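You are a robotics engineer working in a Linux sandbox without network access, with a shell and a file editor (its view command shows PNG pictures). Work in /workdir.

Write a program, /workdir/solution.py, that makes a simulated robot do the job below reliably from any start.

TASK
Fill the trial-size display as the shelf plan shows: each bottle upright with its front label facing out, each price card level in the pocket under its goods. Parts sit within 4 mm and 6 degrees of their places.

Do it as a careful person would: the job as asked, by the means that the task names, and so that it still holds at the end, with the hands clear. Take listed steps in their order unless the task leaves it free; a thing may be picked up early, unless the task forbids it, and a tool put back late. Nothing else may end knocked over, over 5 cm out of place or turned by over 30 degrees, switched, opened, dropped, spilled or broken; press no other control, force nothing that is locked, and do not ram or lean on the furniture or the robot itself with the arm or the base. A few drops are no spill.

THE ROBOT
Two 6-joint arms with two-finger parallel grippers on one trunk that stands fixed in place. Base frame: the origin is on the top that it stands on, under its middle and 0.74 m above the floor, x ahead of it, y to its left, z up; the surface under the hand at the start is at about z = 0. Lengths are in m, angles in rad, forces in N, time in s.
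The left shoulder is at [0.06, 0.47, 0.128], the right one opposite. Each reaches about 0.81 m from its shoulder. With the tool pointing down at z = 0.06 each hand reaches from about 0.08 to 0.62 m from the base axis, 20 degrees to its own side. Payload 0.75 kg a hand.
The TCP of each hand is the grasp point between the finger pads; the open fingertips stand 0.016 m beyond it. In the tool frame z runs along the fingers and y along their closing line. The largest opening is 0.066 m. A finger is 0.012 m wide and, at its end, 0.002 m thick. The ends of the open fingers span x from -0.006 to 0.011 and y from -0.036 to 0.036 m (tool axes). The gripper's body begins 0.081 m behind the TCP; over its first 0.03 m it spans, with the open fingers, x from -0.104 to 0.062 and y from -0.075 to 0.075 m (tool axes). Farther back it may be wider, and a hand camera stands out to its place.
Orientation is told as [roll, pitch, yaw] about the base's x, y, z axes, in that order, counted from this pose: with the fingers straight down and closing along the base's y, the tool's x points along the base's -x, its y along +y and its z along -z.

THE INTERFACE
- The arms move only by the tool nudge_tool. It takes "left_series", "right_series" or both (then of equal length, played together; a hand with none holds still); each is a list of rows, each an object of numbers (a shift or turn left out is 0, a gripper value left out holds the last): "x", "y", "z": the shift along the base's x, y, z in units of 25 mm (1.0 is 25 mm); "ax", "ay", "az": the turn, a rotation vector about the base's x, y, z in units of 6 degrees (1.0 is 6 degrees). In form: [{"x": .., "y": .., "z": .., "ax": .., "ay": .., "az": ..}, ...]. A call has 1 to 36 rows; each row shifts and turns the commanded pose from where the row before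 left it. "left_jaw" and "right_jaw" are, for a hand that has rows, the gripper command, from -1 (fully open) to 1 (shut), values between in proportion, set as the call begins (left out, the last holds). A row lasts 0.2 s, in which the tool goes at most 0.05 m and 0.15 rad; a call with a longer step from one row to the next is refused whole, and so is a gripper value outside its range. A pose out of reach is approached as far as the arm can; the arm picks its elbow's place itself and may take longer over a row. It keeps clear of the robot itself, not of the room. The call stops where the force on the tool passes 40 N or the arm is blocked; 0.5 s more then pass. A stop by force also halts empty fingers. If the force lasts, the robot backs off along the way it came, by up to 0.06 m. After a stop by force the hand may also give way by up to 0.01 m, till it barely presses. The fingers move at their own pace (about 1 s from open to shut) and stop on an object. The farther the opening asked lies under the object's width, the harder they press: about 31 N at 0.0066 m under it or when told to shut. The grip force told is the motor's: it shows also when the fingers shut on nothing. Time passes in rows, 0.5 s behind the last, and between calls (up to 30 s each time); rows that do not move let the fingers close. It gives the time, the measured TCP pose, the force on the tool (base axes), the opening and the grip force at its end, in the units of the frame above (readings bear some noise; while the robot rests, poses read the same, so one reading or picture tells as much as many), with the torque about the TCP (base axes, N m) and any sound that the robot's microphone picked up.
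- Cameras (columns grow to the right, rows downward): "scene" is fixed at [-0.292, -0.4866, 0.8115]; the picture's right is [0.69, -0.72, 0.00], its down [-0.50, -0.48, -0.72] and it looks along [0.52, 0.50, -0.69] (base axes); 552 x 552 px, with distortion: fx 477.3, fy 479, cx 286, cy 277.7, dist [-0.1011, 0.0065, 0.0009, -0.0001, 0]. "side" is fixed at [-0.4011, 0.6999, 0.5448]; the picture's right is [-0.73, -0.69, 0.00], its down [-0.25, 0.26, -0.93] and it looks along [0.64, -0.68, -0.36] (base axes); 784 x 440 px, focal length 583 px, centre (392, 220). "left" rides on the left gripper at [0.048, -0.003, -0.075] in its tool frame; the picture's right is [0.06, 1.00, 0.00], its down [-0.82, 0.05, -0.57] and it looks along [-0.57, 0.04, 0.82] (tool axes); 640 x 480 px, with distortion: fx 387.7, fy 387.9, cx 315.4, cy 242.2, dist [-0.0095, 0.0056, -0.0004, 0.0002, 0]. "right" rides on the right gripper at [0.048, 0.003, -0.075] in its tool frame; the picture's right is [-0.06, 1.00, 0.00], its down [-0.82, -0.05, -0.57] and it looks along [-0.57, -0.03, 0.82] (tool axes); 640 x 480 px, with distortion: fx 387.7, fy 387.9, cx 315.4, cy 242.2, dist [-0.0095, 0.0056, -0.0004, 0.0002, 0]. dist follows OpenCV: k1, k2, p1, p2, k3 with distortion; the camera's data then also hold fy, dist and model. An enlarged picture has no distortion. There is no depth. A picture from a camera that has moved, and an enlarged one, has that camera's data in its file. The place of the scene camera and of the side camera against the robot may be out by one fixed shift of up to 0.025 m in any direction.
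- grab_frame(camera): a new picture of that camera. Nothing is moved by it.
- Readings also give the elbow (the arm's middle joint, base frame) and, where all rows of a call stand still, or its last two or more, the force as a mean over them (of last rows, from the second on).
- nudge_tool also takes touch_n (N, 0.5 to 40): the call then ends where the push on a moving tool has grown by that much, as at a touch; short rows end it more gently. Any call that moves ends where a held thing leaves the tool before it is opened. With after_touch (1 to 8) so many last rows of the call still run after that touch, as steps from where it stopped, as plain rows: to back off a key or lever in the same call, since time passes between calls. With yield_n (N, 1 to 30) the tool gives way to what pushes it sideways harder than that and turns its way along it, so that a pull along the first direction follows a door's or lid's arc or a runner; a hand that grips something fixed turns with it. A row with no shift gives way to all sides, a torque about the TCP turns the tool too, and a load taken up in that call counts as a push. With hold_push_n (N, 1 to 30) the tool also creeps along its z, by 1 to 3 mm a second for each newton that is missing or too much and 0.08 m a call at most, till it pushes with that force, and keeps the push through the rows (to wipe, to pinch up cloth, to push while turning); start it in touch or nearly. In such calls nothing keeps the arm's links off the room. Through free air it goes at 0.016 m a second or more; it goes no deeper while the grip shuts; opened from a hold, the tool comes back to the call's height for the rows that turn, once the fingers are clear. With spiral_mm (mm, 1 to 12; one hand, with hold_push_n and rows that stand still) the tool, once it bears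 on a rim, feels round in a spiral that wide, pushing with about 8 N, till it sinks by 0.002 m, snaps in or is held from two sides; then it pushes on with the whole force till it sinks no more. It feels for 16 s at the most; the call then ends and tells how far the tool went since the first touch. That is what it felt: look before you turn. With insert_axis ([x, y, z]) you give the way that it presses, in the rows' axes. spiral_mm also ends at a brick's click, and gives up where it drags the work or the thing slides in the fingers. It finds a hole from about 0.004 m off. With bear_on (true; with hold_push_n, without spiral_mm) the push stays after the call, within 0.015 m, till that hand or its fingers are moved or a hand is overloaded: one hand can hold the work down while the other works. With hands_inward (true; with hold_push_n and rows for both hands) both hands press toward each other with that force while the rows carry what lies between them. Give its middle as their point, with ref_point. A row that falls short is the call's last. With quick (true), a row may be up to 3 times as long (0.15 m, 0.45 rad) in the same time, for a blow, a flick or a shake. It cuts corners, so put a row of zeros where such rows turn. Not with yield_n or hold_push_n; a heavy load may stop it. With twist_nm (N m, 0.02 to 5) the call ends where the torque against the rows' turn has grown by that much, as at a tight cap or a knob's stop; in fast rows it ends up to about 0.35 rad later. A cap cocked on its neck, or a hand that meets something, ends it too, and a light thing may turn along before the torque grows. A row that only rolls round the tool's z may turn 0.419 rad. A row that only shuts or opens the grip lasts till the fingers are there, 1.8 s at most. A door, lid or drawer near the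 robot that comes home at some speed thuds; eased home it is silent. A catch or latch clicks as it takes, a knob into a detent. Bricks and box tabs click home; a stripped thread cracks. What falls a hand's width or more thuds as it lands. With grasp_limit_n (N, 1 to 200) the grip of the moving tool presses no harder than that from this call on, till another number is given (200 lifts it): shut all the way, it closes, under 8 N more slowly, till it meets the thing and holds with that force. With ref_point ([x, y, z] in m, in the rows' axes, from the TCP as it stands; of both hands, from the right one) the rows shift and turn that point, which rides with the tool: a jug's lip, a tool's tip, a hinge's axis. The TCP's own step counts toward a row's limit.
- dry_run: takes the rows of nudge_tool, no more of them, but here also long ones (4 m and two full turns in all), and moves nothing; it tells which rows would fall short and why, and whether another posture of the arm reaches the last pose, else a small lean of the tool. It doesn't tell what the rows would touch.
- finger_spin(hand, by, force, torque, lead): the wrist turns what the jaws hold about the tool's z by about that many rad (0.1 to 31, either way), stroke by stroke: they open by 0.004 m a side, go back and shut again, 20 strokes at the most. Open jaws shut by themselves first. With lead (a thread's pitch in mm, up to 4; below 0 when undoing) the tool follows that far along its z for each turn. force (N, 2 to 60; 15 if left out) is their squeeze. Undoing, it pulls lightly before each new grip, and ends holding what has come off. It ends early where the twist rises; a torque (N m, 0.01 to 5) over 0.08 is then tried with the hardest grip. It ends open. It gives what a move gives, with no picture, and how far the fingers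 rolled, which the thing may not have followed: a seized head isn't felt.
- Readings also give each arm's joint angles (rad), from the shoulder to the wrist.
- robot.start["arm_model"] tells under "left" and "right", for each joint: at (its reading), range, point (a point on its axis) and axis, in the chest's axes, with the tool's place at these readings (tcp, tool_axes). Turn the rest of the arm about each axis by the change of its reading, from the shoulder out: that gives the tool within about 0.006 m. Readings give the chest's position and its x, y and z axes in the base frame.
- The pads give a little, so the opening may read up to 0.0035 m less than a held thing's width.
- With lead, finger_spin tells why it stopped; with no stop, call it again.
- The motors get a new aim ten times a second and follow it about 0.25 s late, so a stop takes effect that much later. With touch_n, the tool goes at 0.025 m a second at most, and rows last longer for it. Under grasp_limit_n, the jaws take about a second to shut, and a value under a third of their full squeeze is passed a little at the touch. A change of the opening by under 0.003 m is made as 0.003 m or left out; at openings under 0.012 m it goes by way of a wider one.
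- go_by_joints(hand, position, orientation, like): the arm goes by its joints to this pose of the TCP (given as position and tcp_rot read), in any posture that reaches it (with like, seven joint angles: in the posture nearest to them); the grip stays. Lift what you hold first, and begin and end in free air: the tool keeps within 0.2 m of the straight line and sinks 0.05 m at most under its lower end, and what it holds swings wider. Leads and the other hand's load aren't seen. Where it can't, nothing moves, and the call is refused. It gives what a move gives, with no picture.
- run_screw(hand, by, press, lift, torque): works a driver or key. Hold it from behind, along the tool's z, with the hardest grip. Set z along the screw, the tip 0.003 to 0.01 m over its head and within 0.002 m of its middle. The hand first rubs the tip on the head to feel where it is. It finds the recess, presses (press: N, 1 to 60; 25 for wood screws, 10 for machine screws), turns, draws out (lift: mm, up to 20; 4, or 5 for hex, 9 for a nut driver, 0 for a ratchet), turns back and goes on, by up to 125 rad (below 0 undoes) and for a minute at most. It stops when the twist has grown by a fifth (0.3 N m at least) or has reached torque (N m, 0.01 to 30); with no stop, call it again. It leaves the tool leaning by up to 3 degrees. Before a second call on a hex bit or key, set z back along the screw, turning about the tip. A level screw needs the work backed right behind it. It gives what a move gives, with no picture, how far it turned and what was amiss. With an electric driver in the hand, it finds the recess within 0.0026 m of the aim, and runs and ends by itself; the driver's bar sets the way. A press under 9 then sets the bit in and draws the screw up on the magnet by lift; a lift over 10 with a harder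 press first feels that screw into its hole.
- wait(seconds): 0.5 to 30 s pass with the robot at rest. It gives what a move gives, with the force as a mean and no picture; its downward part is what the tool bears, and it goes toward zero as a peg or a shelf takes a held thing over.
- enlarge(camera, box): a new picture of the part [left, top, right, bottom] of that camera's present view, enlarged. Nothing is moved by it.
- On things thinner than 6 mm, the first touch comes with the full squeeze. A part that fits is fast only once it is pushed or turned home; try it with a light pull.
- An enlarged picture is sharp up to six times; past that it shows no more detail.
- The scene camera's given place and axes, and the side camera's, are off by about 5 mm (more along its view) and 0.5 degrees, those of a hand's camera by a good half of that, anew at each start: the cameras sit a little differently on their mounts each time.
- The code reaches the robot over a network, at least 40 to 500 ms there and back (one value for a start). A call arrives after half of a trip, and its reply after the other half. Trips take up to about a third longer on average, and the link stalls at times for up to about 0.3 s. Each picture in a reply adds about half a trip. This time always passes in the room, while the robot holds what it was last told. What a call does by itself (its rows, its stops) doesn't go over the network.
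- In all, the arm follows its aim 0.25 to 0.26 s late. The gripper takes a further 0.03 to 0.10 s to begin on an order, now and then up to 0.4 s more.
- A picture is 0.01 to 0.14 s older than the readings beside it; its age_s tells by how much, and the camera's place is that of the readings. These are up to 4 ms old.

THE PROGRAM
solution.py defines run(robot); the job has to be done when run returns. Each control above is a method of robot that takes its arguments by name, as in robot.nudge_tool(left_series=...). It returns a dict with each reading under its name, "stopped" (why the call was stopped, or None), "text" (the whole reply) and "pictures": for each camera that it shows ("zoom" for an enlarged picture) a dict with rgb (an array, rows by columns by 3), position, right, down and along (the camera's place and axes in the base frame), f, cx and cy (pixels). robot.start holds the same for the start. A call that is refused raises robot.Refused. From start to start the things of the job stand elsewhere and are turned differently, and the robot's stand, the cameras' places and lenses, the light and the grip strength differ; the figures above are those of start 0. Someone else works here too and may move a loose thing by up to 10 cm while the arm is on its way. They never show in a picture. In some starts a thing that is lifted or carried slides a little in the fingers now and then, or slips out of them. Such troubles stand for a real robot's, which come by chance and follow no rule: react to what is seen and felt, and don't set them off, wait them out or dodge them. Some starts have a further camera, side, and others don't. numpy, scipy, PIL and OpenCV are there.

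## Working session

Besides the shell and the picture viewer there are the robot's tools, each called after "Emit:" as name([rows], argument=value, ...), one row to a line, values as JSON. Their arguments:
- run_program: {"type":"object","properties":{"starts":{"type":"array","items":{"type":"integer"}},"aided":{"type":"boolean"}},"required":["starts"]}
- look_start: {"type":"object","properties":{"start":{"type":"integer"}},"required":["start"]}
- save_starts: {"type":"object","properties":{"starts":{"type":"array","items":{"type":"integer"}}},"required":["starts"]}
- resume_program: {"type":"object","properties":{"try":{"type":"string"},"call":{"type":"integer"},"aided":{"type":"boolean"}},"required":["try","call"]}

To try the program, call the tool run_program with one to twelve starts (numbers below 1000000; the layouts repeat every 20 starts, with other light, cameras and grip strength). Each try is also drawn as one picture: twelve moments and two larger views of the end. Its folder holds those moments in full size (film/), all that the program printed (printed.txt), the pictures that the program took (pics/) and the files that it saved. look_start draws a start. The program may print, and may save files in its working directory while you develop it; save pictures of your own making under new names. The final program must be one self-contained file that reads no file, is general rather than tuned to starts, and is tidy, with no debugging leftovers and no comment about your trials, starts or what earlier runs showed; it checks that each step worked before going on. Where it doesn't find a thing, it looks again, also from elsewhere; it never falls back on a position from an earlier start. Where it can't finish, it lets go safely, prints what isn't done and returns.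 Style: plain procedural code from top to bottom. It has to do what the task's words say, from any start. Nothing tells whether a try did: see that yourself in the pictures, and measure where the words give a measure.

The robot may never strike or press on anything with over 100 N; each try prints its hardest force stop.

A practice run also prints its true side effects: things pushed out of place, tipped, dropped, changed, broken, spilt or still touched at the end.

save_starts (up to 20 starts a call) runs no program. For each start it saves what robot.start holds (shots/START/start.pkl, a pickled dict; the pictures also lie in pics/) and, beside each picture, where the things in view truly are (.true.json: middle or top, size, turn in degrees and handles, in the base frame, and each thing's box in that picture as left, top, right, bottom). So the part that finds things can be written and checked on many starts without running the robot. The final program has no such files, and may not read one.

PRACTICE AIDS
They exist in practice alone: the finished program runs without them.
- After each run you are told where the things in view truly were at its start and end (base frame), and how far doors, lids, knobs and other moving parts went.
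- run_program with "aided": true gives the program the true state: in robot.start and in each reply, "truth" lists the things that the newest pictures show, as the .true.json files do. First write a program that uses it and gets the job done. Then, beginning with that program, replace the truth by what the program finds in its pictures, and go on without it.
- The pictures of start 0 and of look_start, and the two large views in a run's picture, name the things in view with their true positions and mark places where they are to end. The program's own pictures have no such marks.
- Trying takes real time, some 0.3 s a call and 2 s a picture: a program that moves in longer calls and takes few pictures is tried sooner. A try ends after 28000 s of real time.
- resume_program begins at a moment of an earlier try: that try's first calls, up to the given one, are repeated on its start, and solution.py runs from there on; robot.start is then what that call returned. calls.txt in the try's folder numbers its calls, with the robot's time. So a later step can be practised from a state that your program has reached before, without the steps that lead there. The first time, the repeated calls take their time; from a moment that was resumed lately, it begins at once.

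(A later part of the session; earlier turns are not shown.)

```bash
cd /workdir && wc -l src/* && cat src/g_parts.py
```

```text
   99 src/a_head.py
  231 src/b_models.py
   96 src/c_arms.py
  307 src/d_vision.py
  243 src/e_motion.py
  166 src/f_looking.py
  388 src/g_parts.py
  407 src/h_job.py
 1937 total


# ---------------------------------------------------------------- finding and measuring the parts

CONVINCING, PLAIN = .5, .7
# Round the display, in mm: its clear pockets, the wall behind it, and on the right the other work with its leaning leaflet.
NO_GO = [[(-77, -180, 0), (-68, 180, 41)], [(320, -900, 0), (600, 900, 900)], [(-500, -900, 0), (500, -405, 100)],
         [(100, -900, 0), (500, -460, 200)], [(150, -900, 0), (500, -460, 275)]]
# The space from which the arms keep while a bottle may stand anywhere.
UNKNOWN = Record(T=pose(), model=Record(boxes=np.array([[(.1, -1, 0), (1, 1, .2)]])))
# A lane's three places, in the order in which they are filled: sort, x and z in mm.
ROWS = [('card', -72.7, 11.3), ('bottle', 43.1, 71.2), ('bottle', -24.9, 41)]


def among(thing, things):
    return any(thing is each for each in things)


def is_card(part):
    return part.sort == 'card'


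def is_lying(T):
    return T[2, 2] < .8


def is_upright(T):
    return T[2, 2] > .97


def middle_of(part):
    return apply(part.T, part.model.middle)[0]


def surface_of(thing, count=36):
    """Rows of point, normal and colour, spread over the thing, in the base frame."""
    rows = thing.model.spots[::len(thing.model.spots) // count + 1]
    return np.hstack([apply(thing.T, rows[:, :3]), rows[:, 3:6] @ thing.T[:3, :3].T, rows[:, 6:]])


def shown(rows, view, boxes):
    """Which of these rows of point and normal face the camera and are in its sight."""
    return ((unit(view.T[:3, 3] - rows[:, :3]) * rows[:, 3:6]).sum(1) > .2) & in_sight(view, rows[:, :3], boxes)


def colour_score(thing, views, boxes):
    """How well the pictures have the thing's colours where it should show."""
    rows = surface_of(thing, 200)
    values = np.concatenate([look_up(colour_maps(view)[0], seen[:, 6].astype(int), apply(inverse(view.T), seen[:, :3]), view)
                             for view in views for seen in [rows[shown(rows, view, boxes)]]])
    return values.sum() / (np.count_nonzero(values) + 8)


def front_out(bottle, views, boxes):
    """How surely a bottle's front label is on the side where its pose has it; below 0 for the other way round.

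    The ends of the front label's band are darker than the field above them; the back label is white there.
    """
    evidence = 0
    for view in views:
        for sign, (band, field, normals) in zip((1, -1), bottle.model.bands):
            band, field = apply(bottle.T, band), apply(bottle.T, field)
            ray = view.T[:3, 3] - band.mean(0)
            facing = normals @ bottle.T[:3, :3].T @ unit(ray)
            seen = (facing > .3) & in_sight(view, band, boxes) & in_sight(view, field, boxes)
            if seen.sum() > 3:
                dark, light = [sample(view.rgb, project(view, points[None, seen])).mean() for points in (band, field)]
                sharpness = min(view.focal[0] / length(ray) * facing[seen].mean() / 700, 1)
                evidence += sign * seen.mean() * sharpness * np.clip((.73 - dark / (light + 1)) / .2, -1, 1)
    return evidence


def refit(world, part, views, start, expected, covariance):
    """A stand-in for the part, fitted to the pictures from the pose start on, and scored by how well it suits them."""
    others = solids(world, part)
    for view in views:
        colour_maps(view)
    found = Record(model=part.model, T=start, views=[Record(**vars(view)) for view in views])
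    fit([found], found.views, [(found, expected, covariance)] + [(view, view.T, view.covariance) for view in found.views],
        (5, 3, 2, 1.3, .8), others)
    if is_card(part):
        found.front = 1
        found.score = .55 * (quality(found) + max(found.support[:, 1] / (found.support[:, 0] + 15)))
    else:
        boxes = box_set(others)
        found.front = front_out(found, found.views, boxes)
        found.score = .5 * quality(found) / part.model.crisp + .5 * colour_score(found, found.views, boxes) + .1 * np.tanh(found.front)
        found.score *= has_room(world, part, found.T[None])[0]
    return found


def has_room(world, part, poses):
    """In which of these poses the bottle would not be inside something else."""
    core = balls_at([(0, 0, 25), (0, 0, 80)], 0)
    return room_around(moved_balls(poses, core), obstacles(world, part), ROBOT_BALLS) > 11 * MM


def at_rest(part, T):
    """How far a part at rest may be from the pose T in which it was roughly found."""
    return spread(3, 2, 2, 1.5) if is_card(part) else spread(8, .7, .5, 12) if is_upright(T) else spread(8, 2, 15, 10)


def turned_round(T):
    return T @ pose(axes=about(2, np.pi))


def best_of(findings):
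    return max(findings, key=lambda found: found.score, default=Record(score=0))


def weighed(found):
    """The finding, with its score lowered if it meets hardly more edge points than it would by chance."""
    in_view, met = found.support.sum(0)
    found.score *= np.interp(met - .2 * in_view, (15, 60), (.3, 1))
    return found


def hunt(world, bottle, views, seeds, scatter):
    """The most convincing pose of the bottle that the pictures offer near these seeds."""
    best, by_colour = best_of([]), colour_judge(bottle.model.spots, views, [world.board])

    def judge(poses, rough):
        return by_colour(poses, rough) - ~has_room(world, bottle, poses)

    for T, colours in search(judge, seeds, 8, .05, scatter):
        if colours > max(best.score - .6, 0):
            starts = [T, turned_round(T)]
            if is_lying(T):
                starts += [start @ pose(shift * UP, about(1, np.pi)) for start in starts for shift in (.115, .135)]
            for start in starts:
                best = best_of([best, weighed(refit(world, bottle, views, start, start, at_rest(bottle, start) + scatter))])
    return best


def lying(part, x, y):
    """Poses in which the bottle lies on the top with its middle on this grid."""
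    depth, width, _ = part.model.boxes[0, 1]
    rests = [pose(np.hypot(depth * np.cos(roll), width * np.sin(roll)) * UP, about(1, np.pi / 2) @ about(2, roll)) @ pose(-part.model.middle[0])
             for roll in np.arange(0, 180, 45 if width == depth else 90) * DEG]
    return np.vstack([standing(x, y, np.arange(0, 360, 20) * DEG) @ rest for rest in rests])


def on_steps(world, poses):
    """These poses, raised where they are over a step of the display."""
    x, y, _ = apply(inverse(world.display.T), poses[:, :3, 3]).T
    return raised(poses, sum(z * MM * (abs(x - middle * MM) < 34 * MM) for _, middle, z in ROWS[1:]) * (abs(y) < .18))


def find_bottle(world, bottle, views, near=None):
    """Look for the bottle, standing, lying or leaning on something, all over the top or round near."""
    low, high = ((.03, -.56), (.63, .6)) if near is None else (near[:2] - .14, near[:2] + .14)
    x, y = [np.arange(a, b, .012) for a, b in zip(low, high)]
    found = hunt(world, bottle, views, on_steps(world, standing(x, y, np.arange(0, 180, 30) * DEG)), spread(7, 0, 0, 12))
    if found.score < PLAIN:
        found = best_of([found, hunt(world, bottle, views, lying(bottle, x[::2], y[::2]), spread(10, 0, 0, 8))])
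    if 0 < found.score < CONVINCING + .1:
        middles = apply(found.T, bottle.model.middle) + rng.normal(0, .02, (20000, 3))
        seeds = pose(middles, Rotation.from_quat(rng.normal(size=(20000, 4))).as_matrix()) @ pose(-bottle.model.middle[0])
        found = best_of([found, hunt(world, bottle, views, seeds, spread(7, 7, 8, 8))])
    return found


def find_card(world, card, views):
    """Look for a card that stands, perhaps askew, in the rail or in a pocket."""
    y, z, roll = grid(np.arange(-.2, .2, .006), np.arange(0, .031, .006), np.arange(-30, 31, 7.5) * DEG).T
    shifts = pose(np.c_[0 * y, y, z], about(0, roll))
    seeds = np.vstack([world.rail.T @ pose(4 * MM * UP) @ shifts, world.display.T @ pose(np.array([ROWS[0][1], 0, ROWS[0][2]]) * MM) @ shifts])
    scatter = np.diag(np.square([MM, 3 * MM, 3 * MM, 4 * DEG, DEG, 0]))
    offers = search(colour_judge(np.vstack([card.model.spots, card.model.patch]), views), seeds, 4, .03, scatter)
    found = [refit_widely(world, card, views, T, spread(3, 3, 4, 1.5), 3) for T, _ in offers]
    patch = Record(spots=card.model.patch)
    return best_of([each for each in found
                    if any(colour_score(Record(T=each.T, model=patch), [view], box_set([])) > .3 for view in each.views)])


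def refit_widely(world, part, views, expected, covariance, tries=5):
    """The best of several fits that start at and round the expected pose."""
    steps = rng.multivariate_normal(np.zeros(6), covariance, tries) * (np.arange(tries) > 0)[:, None]
    return best_of([refit(world, part, views, start, expected, covariance) for start in nudged(expected, steps)])


def set_right(world, view):
    """Correct the view's pose by the display, if enough of that shows in it."""
    display, told, covariance = world.display, view.T, view.covariance
    fit([display], [view], [(view, told, covariance)], [3, 2, 1.3, .8, .5], solids(world))
    if display.support[0, 0] > 300 and quality(display) < .45:
        view.T = told
        search_camera(view, display, solids(world))
        fit([display], [view], [(view, view.T, 4 * covariance)], [.8, .5], solids(world))
    if display.support[0, 1] < 40 or quality(display) < .45:
        view.T, view.covariance = told, covariance
    elif display.support[0, 1] > 120 and world.cameras[view.name].arm:
        learn(world, view)
    view.covariance = view.covariance + spread(.25, .25, .03, .03)
    return view


def look_closer(world, arm, targets, radius, views):
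    """Add to the views a picture of these points from a good place for this arm's camera."""
    park(world, other_arm(world, arm))
    turn_camera_to(world, arm, targets)
    views.append(set_right(world, take(world, arm.name, targets[:, :3].mean(0), radius)))


def pictures_of(world, part, arm):
    """A wide picture from this arm's camera, and enlarged ones from all others that have the part in sight."""
    rows, boxes = surface_of(part), box_set(solids(world, part))
    names = [name for name in usable_cameras(world) if name != arm.name and shown(rows, blank_view(world, name), boxes).sum() > 2]
    return [set_right(world, view) for view in [take(world, arm.name)] + [take(world, name, middle_of(part), .13) for name in names]]


def locate(world, part, views):
    """The best finding of a part at rest: where it was last seen, or else near there."""
    found = refit_widely(world, part, views, part.T, at_rest(part, part.T), 3)
    if found.front < -.2:
        found = best_of([found, refit_widely(world, part, views, turned_round(part.T), at_rest(part, part.T), 3)])
    if found.score < PLAIN:
        rival = find_card(world, part, views) if is_card(part) else find_bottle(world, part, views, part.T[:3, 3])
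        if rival.score > found.score + .05 and (rival.front > .3 or length(middle_of(rival) - middle_of(found)) > 8 * MM):
            found = rival
    return found


def look_from_above(world, arm, targets, radius, views):
    """Look closer, but keep high enough for a bottle whose place is not known."""
    park_both(world)
    world.no_go.append(UNKNOWN)
    attempt(look_closer, world, arm, targets, radius, views)
    park_both(world)
    world.no_go.pop()


def examine(world, part, views):
    """Look at the part, from close by if need be, until it is plain where it is and which way it faces."""
    views, seen = list(views), False
    for arm in 2 * sorted(world.arms, key=lambda arm: -arm.side * part.T[1, 3]):
        found = locate(world, part, views)
        if found.score > CONVINCING:
            part.T, seen = found.T, True
        if found.score > PLAIN and found.front > .4:
            break
        attempt(look_closer if seen or is_card(part) else look_from_above, world, arm, surface_of(part), .16, views)
    return seen


def kinds_by_colour(world, patches, views):
    """Which kind of goods each of four patches (pose, spots) stands for by its colour; None if that isn't clear."""
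    boxes = box_set(all_bottles(world) + [world.display])
    suits = np.array([[colour_score(Record(T=T, model=Record(spots=np.c_[rows[:, :6], [COLOURS.index(spec.colour)] * len(rows)])), views, boxes)
                       for spec in BOTTLES.values()] for T, rows in patches])
    second, best = sorted(permutations(range(4)), key=lambda order: suits[range(4), order].sum())[-2:]
    clear = suits[range(4), best].sum() - suits[range(4), second].sum() > .4 and suits[range(4), best].min() > .1
    return [list(BOTTLES)[k] for k in best] if clear else None


def find_fixture(model, views, x, scatter):
    seeds = standing(x, np.arange(-.4, .45, .015), np.arange(-30, 31, 3) * DEG)
    return Record(model=model, T=search(colour_judge(model.spots, views), seeds, 3, .05, scatter)[0][0])


def new_part(kind, sort, T):
    model = bottle_model(BOTTLES[kind]) if sort == 'bottle' else card_model(BOTTLES[kind].colour)
    return Record(name=kind + ' ' + sort, kind=kind, sort=sort, model=model, T=T, failures=[])


def lacking(world, kind, sort):
    return sum((part.kind, part.sort) == (kind, sort) for part in world.parts) < sum(row[0] == sort for row in ROWS)


def add_lacking(world, sort, find, views):
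    """Search these pictures for the parts of this sort that are not yet known."""
    for kind in BOTTLES:
        while lacking(world, kind, sort) and (found := find(world, new_part(kind, sort, None), views)).score > CONVINCING:
            world.parts.append(new_part(kind, sort, found.T))


def find_bottles(world, views):
    """Search the whole top, with more and more pictures, until two bottles of each kind are known."""
    known = len(world.parts)
    for x in (.15, .45, .3, .2, .5, None):
        add_lacking(world, 'bottle', find_bottle, views)
        if x is None or not any(lacking(world, kind, 'bottle') for kind in BOTTLES):
            break
        for arm in world.arms:
            patch = grid([x - .07, x, x + .07], world.display.T[1, 3] + arm.side * np.arange(.2, .4, .06), [.06])
            look_from_above(world, arm, np.c_[patch, np.tile(UP, (len(patch), 1))], 1, views)
    for bottle in world.parts[known:]:
        examine(world, bottle, views)


def find_cards(world):
    """Look at the cards in the rail from close by, and tell them apart by their colour patches."""
    slots = world.rail.T @ pose(world.rail.model.slots)
    cards = [Record(sort='card', model=card_model('goods'), T=T) for T in slots]
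    views = []
    for order in (1, -1, 1):
        for arm, pair in zip(world.arms[::order], (cards[:2], cards[2:])):
            faces = np.vstack([surface_of(card) for card in pair])
            attempt(look_closer, world, arm, faces[faces[:, 2] > .03], .11, views)
        found = [refit_widely(world, card, views, card.T, at_rest(card, card.T)) for card in cards]
        kinds = kinds_by_colour(world, [(each.T, each.model.patch) for each in found], views)
        if kinds and min(map(quality, found)) > .3:
            break
    world.parts += [new_part(kind, 'card', each.T) for kind, each in zip(kinds or [], found) if quality(each) > .25]
    add_lacking(world, 'card', find_card, views)


def read_plan(world, views):
    """Find the shelf plan, and work out each part's place from the order of the bottles drawn on it."""
    for arm in world.arms + [None]:
        board = world.board = find_fixture(board_model(), views, np.arange(.3, .65, .015), spread(10, 0, 0, 3))
        world.fixtures = [world.display, board]
        kinds = kinds_by_colour(world, [(board.T, rows) for rows in board.model.drawings], views)
        if kinds:
            break
        if not arm:
            raise Trouble('the shelf plan cannot be read')
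        attempt(look_closer, world, arm, surface_of(board), .3, views)
    for kind, y in zip(kinds, (135, 45, -45, -135)):
        for row, (sort, x, z) in enumerate(ROWS):
            world.places.append(Record(sort=sort, kind=kind, row=row, T=world.display.T @ pose(np.array([x, y, z]) * MM), part=None, tries=0))


def find_things(world, views):
    read_plan(world, views)
    world.rail = find_fixture(rail_model(), views, np.arange(.05, .5, .008), spread(8, 0, 0, 1.5))
    fit([world.rail], views, [(world.rail, world.rail.T, spread(15, .5, .1, 2))], (8, 5, 3, 2, 1.3), [world.display])
    world.fixtures.append(world.rail)
    world.no_go = [Record(T=world.display.T, model=Record(boxes=np.array(NO_GO) * MM))]
    find_bottles(world, views)
    find_cards(world)
    sides = [part.T[1, 3] for part in world.parts]
    world.span = min(sides), max(sides)


def all_pictures(world):
    """Pictures of the whole top from every camera, with the arms out of the way."""
    park_both(world)
    retry_cameras(world)
    return [set_right(world, take(world, name, world.display.T[:3, 3], .45)) for name in usable_cameras(world)]


def find_again(world, part, views):
    """Find a part that may have moved; one that cannot be found any more is struck off."""
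    if not examine(world, part, views):
        world.parts = [other for other in world.parts if other is not part]
        if not is_card(part):
            find_bottles(world, all_pictures(world))


def miss(part, place):
    """How far the part is from the place, in shares of what is allowed; a card's lean, which its pocket limits, counts half."""
    middle = pose(part.model.middle[0])
    step = offset(part.T @ middle, place.T @ middle) * [1, 1, 1, 1, .5 if is_card(part) else 1, 1]
    return max(length(step[:3]) / (4 * MM), length(step[3:]) / (6 * DEG))


def check(world, parts, views, tolerance):
    """Find anew those of the parts that the pictures do not show as they were left."""
    for part in parts:
        found = refit(world, part, views, part.T, part.T, at_rest(part, part.T))
        if found.support[:, 0].sum() > 50 and (found.score < .4 or found.front < -.5 or miss(part, found) > tolerance):
            find_again(world, part, views)


def all_bottles(world):
    return [part for part in world.parts if not is_card(part)]


def loose_bottles(world):
    return [part for part in all_bottles(world) if not among(part, [place.part for place in world.places])]


def watch(world, bottles):
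    """See that these bottles still stand where they stood."""
    check(world, bottles, all_pictures(world), 3)


def inspect(world):
    """Look the filled display over from both sides."""
    views, faces = [], np.vstack([surface_of(part, 8) for part in world.parts])
    for arm in world.arms:
        attempt(look_closer, world, arm, faces[(faces[:, 1] - world.display.T[1, 3]) * arm.side > 0], .16, views)
    add_lacking(world, 'card', find_card, views)
    check(world, [part for part in world.parts if is_card(part)], views, .6)
    views += all_pictures(world)
    find_bottles(world, views)
    check(world, all_bottles(world), views, .6)
```

```bash
cd /workdir && cat src/h_job.py && cat mk.sh && diff -r src src_v2
```

```text
# ---------------------------------------------------------------- choosing moves

EASY, MOST_TRIES = 5, 12
# Where a card's foot is aimed, try by try, in mm from the middle of its pocket.
CARD_AIMS = [(-.5, -.3), (-.5, -.3), (-.5, -1.1), (-.5, .5), (-1.3, -.3), (.5, -.3), (-.5, -.3)]


def hover(tool):
    """The pose from which the hand goes down to this one, and to which it backs off."""
    return raised(tool, 30 * MM) @ pose(-25 * MM * UP)


def tool_costs(world, arm, part, hold, tools):
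    """How awkward it is for the arm to have its fingers round the part at each of these tool poses; inf where it cannot."""
    q, hovering, lifted = [readings_for(arm, poses) for poses in (tools, hover(tools), raised(tools, part.model.lift))]
    spare = np.min([play(q), play(hovering), play(lifted)], 0)
    possible = (spare > 0) & (abs(tools[:, 2, 1]) < .15) & (tools[:, 2, 2] < .05)
    costs = np.full(len(tools), np.inf)
    if possible.any():
        balls = arm_balls(arm, q[possible], hold.opening)
        balls[:, 10:, 3] += 6 * MM
        balls[:, :4, 3] -= 4 * MM
        room = room_around(np.hstack([balls, arm_balls(arm, hovering[possible], OPEN)]), obstacles(world, part), ROBOT_BALLS)
        room = np.min([room, room_by_foot(arm, q[possible], hold.opening), room_by_foot(arm, hovering[possible], OPEN)], 0)
        pitch = np.arctan2(-tools[possible, 2, 0], -tools[possible, 2, 2])
        costs[possible] = np.where(room > 3 * MM, .008 / room, np.inf) + .12 / (spare[possible] + .06) + ((pitch - .05) / .45) ** 2
    return costs


def grasp_costs(world, part, hold, T):
    """For each arm, the cost of each of this hold's grasps on the part in the pose T."""
    return [tool_costs(world, arm, part, hold, T @ hold.grasps) for arm in world.arms]


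def distrust(part, arm, hold):
    """What each of this hold's grasps costs more because ones like it have failed on the part."""
    gaps = [length(offset(hold.grasps, failed.grasp) / np.repeat([.02, 20 * DEG], 3)) for failed in part.failures if failed.arm is arm]
    return 3 * np.exp(-np.square(gaps)).sum(0)


def best_carry(world, part, hold, starts, target):
    """The best way to carry the part to target, given the costs of grasping it where it starts."""
    carries = []
    for arm, costs in zip(world.arms, starts):
        costs, usable = costs + distrust(part, arm, hold), np.isfinite(costs)
        if usable.any():
            costs[usable] += tool_costs(world, arm, part, hold, target @ hold.grasps[usable])
        carries.append(Record(cost=costs.min(), arm=arm, part=part, hold=hold, grasp=hold.grasps[costs.argmin()], target=target))
    return cheapest(carries)


def cheapest(carries):
    return min(carries, key=lambda carry: carry.cost, default=Record(cost=np.inf))


def free_spots(world, part):
    """Poses, in random order, in which the bottle could stand on the top with room round it."""
    spots = standing(np.arange(.09, .56, .015), np.arange(*world.span, .015), [0])
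    spots = spots[room_around(moved_balls(spots, balls_at([(0, 0, 66)], 0)), obstacles(world, part), ROBOT_BALLS) > 65 * MM]
    spots = spots[np.argsort(rng.random(len(spots)) * (.02 + abs(spots[:, 1, 3])) ** 2)]
    return spots @ pose(axes=about(2, rng.integers(24, size=len(spots)) * 15 * DEG))


def is_free(world, part, place):
    """Whether no other part is in the way of this one at the place."""
    others = box_set([other for other in world.parts if other is not part])
    return room_around(moved_balls(place.T, part.model.balls), others, ROBOT_BALLS) > 0


def plan(world, part, place, away_from=None):
    """The next carry that brings the part to the place: straight there, or to a spot where it is taken anew.

    With away_from, the part is only put aside, clear of these points.
    """
    best, usual, easiest = cheapest([]), part.model.hold, np.inf
    for hold in part.model.holds_lying if is_lying(part.T) else [usual]:
        starts = grasp_costs(world, part, hold, part.T)
        if away_from is None and is_free(world, part, place):
            best = cheapest([best, best_carry(world, part, hold, starts, place.T)])
        if best.cost > EASY and not is_card(part) and np.isfinite(starts).any():
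            spots = free_spots(world, part)
            if away_from is not None:
                spots = spots[length(spots[:, None, :3, 3] - away_from).min(1) > .17]
            for spot in np.vstack([spots[:90], spots[90::len(spots) // 30 + 1]]):
                carry = best_carry(world, part, hold, starts, spot)
                easiest = min(easiest, carry.cost)
                if carry.cost < best.cost:
                    onward = best_carry(world, part, usual, grasp_costs(world, part, usual, spot), place.T).cost
                    carry.cost += 2 + min(onward, 40 + 50 * abs(spot[1, 3]))
                    best = cheapest([best, carry])
    if is_lying(part.T) and min(best.cost, easiest) > 2.5 * EASY:
        best = cheapest([best] + [plan_relaying(world, part, hold) for hold in part.model.holds_lying])
    best.place, best.steps = place, [pick, deliver]
    return best


def plan_relaying(world, part, hold):
    """The best carry that lays a fallen bottle down elsewhere, where there is room to stand it up."""
    best, starts = cheapest([]), grasp_costs(world, part, hold, part.T)
    if not np.isfinite(starts).any():
        return best
    spots = free_spots(world, part) @ pose(-middle_of(part) * [1, 1, 0]) @ part.T
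    spots = spots[room_around(moved_balls(raised(spots, .03), part.model.balls), obstacles(world, part), ROBOT_BALLS) > 25 * MM]
    from_cap_end = hold.grasps[hold.grasps[:, 2, 2] < -.55]
    for spot in spots[rng.permutation(len(spots))[:150]]:
        carry = best_carry(world, part, hold, starts, spot)
        if carry.cost + 2 * EASY < best.cost:
            carry.cost += 2 * EASY + min(tool_costs(world, arm, part, hold, spot @ from_cap_end).min() for arm in world.arms)
            best = cheapest([best, carry])
    return best


def plan_shove(world, part, place, arm, count=15000):
    """The stroke of the shut fingers that slides and turns a fallen bottle so that the hand gets most room at its cap."""
    spots = np.c_[middle_of(part)[:2] + rng.uniform(-.11, .11, (count, 2)), np.full(count, 26 * MM)]
    ways = unit((apply(part.T, np.outer(rng.uniform(.01, .11, count), UP)) - spots) * [1, 1, 0])
    starts = pose(spots, pointing(rng.uniform(0, 2 * np.pi, count), rng.uniform(0, .7, count)))
    levers = np.cross(spots - middle_of(part), ways) * UP
    steps = .05 * np.c_[ways * .04 ** 2, levers] / (.04 ** 2 + levers[:, 2:] ** 2)

    def room(tools, but=None):
        q = readings_for(arm, tools)
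        allowed = (play(q) > .05) & (room_by_foot(arm, q, 0) > 8 * MM)
        return np.where(allowed, room_around(arm_balls(arm, q, 0), obstacles(world, but), ROBOT_BALLS), -1)

    possible, middle = room(pose(.02 * ways) @ starts) < 0, pose(part.model.middle[0])
    for share in (0, .5, 1):
        moved = nudged(part.T @ middle, share * steps) @ inverse(middle)
        possible &= (room(raised(starts, share * .05)) > 3 * MM) & (room(pose(share * .065 * ways) @ starts, part) > 6 * MM)
        possible &= room_around(moved_balls(raised(moved, .015), part.model.balls), obstacles(world, part), ROBOT_BALLS) > -2 * MM
    if not possible.any():
        return cheapest([])
    starts, ways, grasps = starts[possible], ways[possible], part.model.holds_lying[0].grasps
    grasps = grasps[np.argsort(abs((part.T @ grasps)[:, 2, 1]) + (part.T @ grasps)[:, 2, 2] / 4)[:12]]
    rooms = room_around(moved_balls(moved[possible, None] @ grasps, HAND_BALLS), obstacles(world, part), ROBOT_BALLS).mean(1)
    best = rooms.argmax()
    return Record(steps=[shove], cost=-rooms[best], arm=arm, part=part, place=place, grasp=inverse(part.T) @ starts[best],
                  start=starts[best], end=pose(.065 * ways[best]) @ starts[best])


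def suited(world, place):
    """The parts that could go to this place, the nearest first."""
    taken = [other.part for other in world.places if other is not place]
    parts = [part for part in world.parts if (part.sort, part.kind) == (place.sort, place.kind) and not among(part, taken)]
    return sorted(parts, key=lambda part: length(part.T[:3, 3] - place.T[:3, 3]))


def open_places(world):
    """Enter which part stands at which place; gives the places that still need work."""
    for place in world.places:
        place.part = None
        place.part = next((part for part in suited(world, place) if miss(part, place) < 5), None)
    return [place for place in world.places if not (place.part and miss(place.part, place) < min(.6 + .04 * place.tries, .8))]


def make_room(world, cramped):
    """Carries that take standing bottles away from these parts and places: into the back row if they belong there."""
    points = np.array([point for part, place in cramped for point in [middle_of(part)] + is_card(part) * [place.T[:3, 3]]])
    for part in sorted(loose_bottles(world), key=lambda part: length(part.T[:3, 3] - points).min()):
        back, front = [place for place in world.places if (place.sort, place.kind) == (part.sort, part.kind)]
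        if length(part.T[:3, 3] - points).min() < .16 and is_upright(part.T):
            yield plan(world, part, back) if is_free(world, part, back) else plan(world, part, front, points)


def offers(world, places):
    """Moves, best first. What needs most room goes first: fallen bottles, cards, the back row, the front row."""
    cramped = [(part, place) for place in places if place.tries < MOST_TRIES - 3
               for part in suited(world, place) if is_card(part) or not is_upright(part.T)]
    if cramped:
        carries = [plan(world, part, place) for part, place in sorted(cramped, key=lambda pair: is_card(pair[0]))]
        yield from (carry for carry in carries if carry.cost < 2 * EASY)
        yield from make_room(world, cramped)
        yield from (carry for carry in carries if np.isfinite(carry.cost) and len(carry.part.failures) < 4)
        for part, place in cramped:
            if not is_card(part):
                yield cheapest([plan_shove(world, part, place, arm) for arm in world.arms])
    for place in sorted(places, key=lambda place: (place.row, place.part is None, place.tries)):
        parts = [place.part] if place.part else suited(world, place)
        yield cheapest([plan(world, part, place) for part in parts if is_free(world, part, place)])


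def choose(world):
    places = [place for place in open_places(world) if place.tries < MOST_TRIES]
    return next((move for move in offers(world, places) if np.isfinite(move.cost) and move.place.tries < MOST_TRIES), None)


# ---------------------------------------------------------------- carrying

def measure(world, part, arm):
    """Find the part, which is at rest, from where the arm's hand is now."""
    found = locate(world, part, pictures_of(world, part, arm))
    if found.score < CONVINCING:
        raise Trouble('the %s is not to be seen where it was' % part.name)
    part.T = found.T
    take_bearings(arm, found.views[0])


def gripping(arm):
    return bool(arm.held) and abs(arm.gap - arm.hold.thickness) < 5 * MM


def measure_held(world, carry):
    """Find how the part sits in the fingers, and where it is."""
    arm, part = carry.arm, carry.part
    if not gripping(arm):
        raise Trouble('the %s is not in the fingers' % part.name)
    views = pictures_of(world, part, arm)
    take_bearings(arm, views[0])
    tool = true_tool(arm, arm.q)
    axes = np.kron(np.eye(2), tool[:3, :3])
    play_in_hand = np.diag(np.square([3 * MM, .7 * MM, 3 * MM, .7 * DEG, 5 * DEG, .7 * DEG])) if is_card(part) else spread(4, 4, 4, 5)
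    covariance = axes @ play_in_hand @ axes.T + views[0].covariance
    found = refit(world, part, views, tool @ arm.grip, tool @ arm.seat, covariance)
    if found.score < PLAIN or is_lying(carry.origin):
        swings = tool @ pose(carry.hold.pads, about(1, np.arange(-94.5, 95, 4.5) * DEG)) @ pose(-carry.hold.pads) @ inverse(carry.grasp)
        swung = best_of([refit(world, part, views, T, T, covariance) for T in swings])
        if swung.score > max(found.score + .04, CONVINCING):
            found, arm.seat = swung, inverse(tool) @ swung.T
    if found.score < CONVINCING:
        raise Trouble('the %s is not to be seen in the fingers' % part.name)
    take_bearings(arm, found.views[0])
    part.T, arm.grip = found.T, inverse(true_tool(arm, arm.q)) @ found.T


def pick(world, carry):
    arm, part, planned = carry.arm, carry.part, carry.part.T
    park(world, other_arm(world, arm))
    set_fingers(world, arm, OPEN)
    travel(world, arm, hover(planned @ carry.grasp))
    settle(world, arm, hover(planned @ carry.grasp), 3 * MM)
    measure(world, part, arm)
    tool, step = part.T @ carry.grasp, offset(part.T, planned)
    if length(step[:3]) > 12 * MM or length(step[3:]) > 12 * DEG:
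        raise Trouble('the %s is not where it was' % part.name)
    set_fingers(world, arm, carry.hold.opening)
    settle(world, arm, raised(tool, 25 * MM), 2 * MM)
    settle(world, arm, raised(tool, 3 * MM), 2 * MM)
    settle(world, arm, tool)
    set_fingers(world, arm, 0)
    arm.held, arm.hold, carry.origin = part, carry.hold, part.T
    arm.grip = arm.seat = inverse(carry.grasp)
    if not gripping(arm):
        raise Trouble('the fingers did not close on the %s' % part.name)
    if is_lying(part.T):
        glide(world, arm, raised(tool, 150 * MM))
        measure_held(world, carry)
    else:
        glide(world, arm, raised(tool, part.model.lift))


def line_up(world, carry, goal):
    """Correct the held part's pose until the cameras see it at goal."""
    for _ in range(4):
        settle(world, carry.arm, goal @ inverse(carry.arm.grip), .6 * MM)
        measure_held(world, carry)
        step = offset(carry.part.T, goal)
        if length(step[:2]) < MM and length(step[3:]) < 1.5 * DEG:
            break


def can_put(world, carry, target):
    """Whether the arm has the reach and the room to set the part down at target, as it sits in the fingers."""
    tool = target @ inverse(carry.arm.grip)
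    return is_card(carry.part) or np.isfinite(tool_costs(world, carry.arm, carry.part, carry.hold, tool[None])[0])


def put(world, carry, target):
    """Set the held part down: a card is first dipped into its slot, to see that it does not catch on the rim."""
    arm, part, model, helper = carry.arm, carry.part, carry.part.model, other_arm(world, carry.arm)
    exact = is_card(part) or is_upright(target) and target[2, 3] > .02
    park(world, helper)
    travel(world, arm, raised(target, model.lift) @ inverse(arm.grip))
    settle(world, arm, raised(target, model.lift) @ inverse(arm.grip), 3 * MM)
    if exact or part.failures:
        attempt(turn_camera_to, world, helper, surface_of(Record(T=raised(target, model.poise), model=model)))
    grip = arm.grip
    measure_held(world, carry)
    if length(offset(arm.grip, grip)[3:]) > 8 * DEG and not can_put(world, carry, target):
        raise Trouble('the %s has swung in the fingers' % part.name)
    for count, (x, y) in enumerate(CARD_AIMS):
        aim = target @ pose(np.array([x, y, 0]) * MM) if is_card(part) else target
        if exact:
            line_up(world, carry, raised(aim, model.poise))
        else:
            settle(world, arm, raised(aim, model.poise) @ inverse(arm.grip))
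        glide(world, arm, raised(aim, model.dip) @ inverse(arm.grip), .1)
        measure_held(world, carry)
        step = offset(part.T, raised(target, max(model.dip, 0)))
        allowed = (2.5 if is_card(part) else 1.5 + .2 * count if exact else 8) * MM
        if length(step[:2]) < allowed and step[2] < 2.5 * MM and length(step[3:]) < 3.5 * DEG:
            break
        glide(world, arm, raised(true_tool(arm, arm.q), model.poise - model.dip))
    else:
        raise Trouble('the %s does not go where it should' % part.name)
    if is_card(part):
        glide(world, arm, raised(aim, 8 * MM) @ inverse(arm.grip), .1)
        glide(world, arm, raised(aim, -2 * MM) @ inverse(arm.grip), .1)
    part.T = target if is_card(part) else pose(np.r_[part.T[:2, 3], target[2, 3]], target[:3, :3])
    let_go(world, arm)
    measure(world, part, arm)


def let_go(world, arm):
    arm.held = None
    set_fingers(world, arm, arm.hold.opening)
    tool = true_tool(arm, arm.q)
    glide(world, arm, raised(tool, 25 * MM))
    glide(world, arm, hover(tool))
    set_fingers(world, arm, OPEN)


def refuge(world, carry):
    """Where on the top the held bottle can best be stood as it is gripped."""
    part = carry.part
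    spots = np.vstack([free_spots(world, part)[:800] for _ in range(4)])
    costs = tool_costs(world, carry.arm, part, carry.hold, spots @ inverse(carry.arm.grip)) + 5 * length(spots[:, :3, 3] - part.T[:3, 3])
    if not np.isfinite(costs).any():
        raise Trouble('there is nowhere to stand the %s' % part.name)
    return spots[costs.argmin()]


def deliver(world, carry):
    """Put the held part at its target, or aside if it sits in the fingers in a way that does not allow that."""
    put(world, carry, carry.target if can_put(world, carry, carry.target) else refuge(world, carry))


def put_back(world, carry):
    put(world, carry, carry.origin if is_card(carry.part) else refuge(world, carry))


def rise(world, arm):
    glide(world, arm, raised(true_tool(arm, arm.q), arm.held.model.lift))


def lower(world, arm):
    """Bring the held part straight down onto whatever is under it."""
    heights = -np.arange(0, .5, .002)
    room = room_around(moved_balls(raised(arm.held.T, heights), arm.held.model.balls), box_set(solids(world, arm.held)), ROBOT_BALLS)
    glide(world, arm, raised(true_tool(arm, arm.q), heights[np.argmax(room < 0)]), .15)


def recover(world, carry):
    """After a mishap, get the hand empty and clear, and find out where the part is."""
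    arm, part = carry.arm, carry.part
    part.failures.append(carry)
    print('Recovering from a mishap with the %s.' % part.name)
    for step in (deliver, deliver, put_back, put_back):
        if gripping(arm):
            attempt(rise, world, arm)
            attempt(step, world, carry)
    if gripping(arm):
        attempt(lower, world, arm)
    if arm.held:
        attempt(let_go, world, arm)
    find_again(world, part, all_pictures(world))


def shove(world, stroke):
    arm, part = stroke.arm, stroke.part
    park(world, other_arm(world, arm))
    set_fingers(world, arm, 0)
    travel(world, arm, raised(stroke.start, .05))
    settle(world, arm, raised(stroke.start, .05), 2 * MM)
    measure(world, part, arm)
    glide(world, arm, stroke.start, .12)
    settle(world, arm, stroke.start, 2 * MM)
    glide(world, arm, stroke.end, .12)
    glide(world, arm, raised(stroke.end, .05))
    del part.failures[1:]
    park(world, arm)
    set_fingers(world, arm, OPEN)
    find_again(world, part, all_pictures(world))


def fill(world):
    while move := choose(world):
        move.place.tries += 1
        went_well = all(attempt(step, world, move) for step in move.steps)
        if not went_well:
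            attempt(recover, world, move)
        open_places(world)
        attempt(watch, world, loose_bottles(world) if went_well else all_bottles(world))


def prepare(world):
    find_things(world, survey(world))


def run(robot):
    start = robot.start
    world = Record(robot=robot, arms=[make_arm(start, name) for name in SHOULDERS], parts=[], places=[],
                   display=Record(model=display_model(), T=pose()), fixtures=[], no_go=[UNKNOWN])
    arms = {arm.name: arm for arm in world.arms}
    world.cameras = {name: make_camera(picture, arms.get(name)) for name, picture in start['pictures'].items()}
    if attempt(prepare, world):
        for _ in range(4):
            attempt(fill, world)
            attempt(inspect, world)
            if not open_places(world):
                break
    park_both(world)
    if not world.places:
        print('Not done: nothing was put into the display.')
    for place in open_places(world):
        print('Not done: the %s %s %s.' % (place.kind, place.sort, ('in its pocket', 'in the back row', 'in the front row')[place.row]))
#!/bin/sh
cd /workdir; cat src/?_*.py "$@" > solution.py; python3 -m py_compile solution.py && rm -rf __pycache__
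diff -r src/b_models.py src_v2/b_models.py
112,116c112,113
<     bands, ends = [], np.outer([-1, 1], spec.labels[1][0] - np.array([8, 13])).ravel() * DEG
<     for middle in (0, np.pi):
<         z, angle = grid(np.linspace(foot + 2, top - 2, 5), middle + ends).T
<         field = surface(np.interp(z, (foot + 2, top - 2), (top + 3, top + 22)), angle)
<         bands.append((surface(z, angle) * MM, field * MM, unit(np.cross(UP, surface(z, angle + .01) - surface(z, angle)))))
---
>     bands = [surface(*grid(heights, np.linspace(-43, 43, 9) * DEG + side).T) * MM
>              for side in (0, np.pi) for heights in (np.linspace(foot + 2, top - 2, 4), np.linspace(top + 3, top + 22, 4))]
127c124
<         collar=spec.collar * MM, colour=spec.colour, crisp=spec.crisp, bands=bands, edges=np.vstack(edges),
---
>         collar=spec.collar * MM, colour=spec.colour, crisp=spec.crisp, bands=np.reshape(bands, (2, 2, -1, 3)), edges=np.vstack(edges),
diff -r src/g_parts.py src_v2/g_parts.py
55,59c55,56
<     """How surely a bottle's front label is on the side where its pose has it; below 0 for the other way round.
< 
<     The ends of the front label's band are darker than the field above them; the back label is white there.
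<     """
<     evidence = 0
---
>     """How surely a bottle's front label is on the side where its pose has it; below 0 for the other way round."""
>     evidence, axis = 0, bottle.T[:3, 2]
61c58
<         for sign, (band, field, normals) in zip((1, -1), bottle.model.bands):
---
>         for sign, (band, field) in zip((1, -1), bottle.model.bands):
64c61,62
<             facing = normals @ bottle.T[:3, :3].T @ unit(ray)
---
>             normals = unit(np.cross(np.gradient(band.reshape(4, -1, 3), axis=1).reshape(-1, 3), axis))
>             facing = normals @ unit(ray) * np.sign(((band - middle_of(bottle)) * normals).sum(1))
66c64
<             if seen.sum() > 3:
---
>             if seen.sum() > 7:
69c67
<                 evidence += sign * seen.mean() * sharpness * np.clip((.73 - dark / (light + 1)) / .2, -1, 1)
---
>                 evidence += sign * seen.mean() * sharpness * np.clip((.7 - dark / (light + 1)) / .2, -1, 1)
248c246
<     boxes = box_set(all_bottles(world) + [world.display])
---
>     boxes = box_set([part for part in world.parts if not is_card(part)] + [world.display])
366,369d363
< def all_bottles(world):
<     return [part for part in world.parts if not is_card(part)]
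< 
< 
371c365
<     return [part for part in all_bottles(world) if not among(part, [place.part for place in world.places])]
---
>     return [part for part in world.parts if not is_card(part) and not among(part, [place.part for place in world.places])]
374,376c368,370
< def watch(world, bottles):
<     """See that these bottles still stand where they stood."""
<     check(world, bottles, all_pictures(world), 3)
---
> def watch(world):
>     """See that the bottles on the top still stand where they stood."""
>     check(world, loose_bottles(world), all_pictures(world), 3)
388c382
<     check(world, all_bottles(world), views, .6)
---
>     check(world, [part for part in world.parts if not is_card(part)], views, .6)
diff -r src/h_job.py src_v2/h_job.py
66,71d65
< def is_free(world, part, place):
<     """Whether no other part is in the way of this one at the place."""
<     others = box_set([other for other in world.parts if other is not part])
<     return room_around(moved_balls(place.T, part.model.balls), others, ROBOT_BALLS) > 0
< 
< 
80c74
<         if away_from is None and is_free(world, part, place):
---
>         if away_from is None:
164c158
<             yield plan(world, part, back) if is_free(world, part, back) else plan(world, part, front, points)
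---
>             yield plan(world, part, front, points) if back.part else plan(world, part, back)
180,181c174
<         parts = [place.part] if place.part else suited(world, place)
<         yield cheapest([plan(world, part, place) for part in parts if is_free(world, part, place)])
---
>         yield cheapest([plan(world, part, place) for part in ([place.part] if place.part else suited(world, place))])
380,381c373
<         went_well = all(attempt(step, world, move) for step in move.steps)
<         if not went_well:
---
>         if not all(attempt(step, world, move) for step in move.steps):
384c376
<         attempt(watch, world, loose_bottles(world) if went_well else all_bottles(world))
---
>         attempt(watch, world)
```

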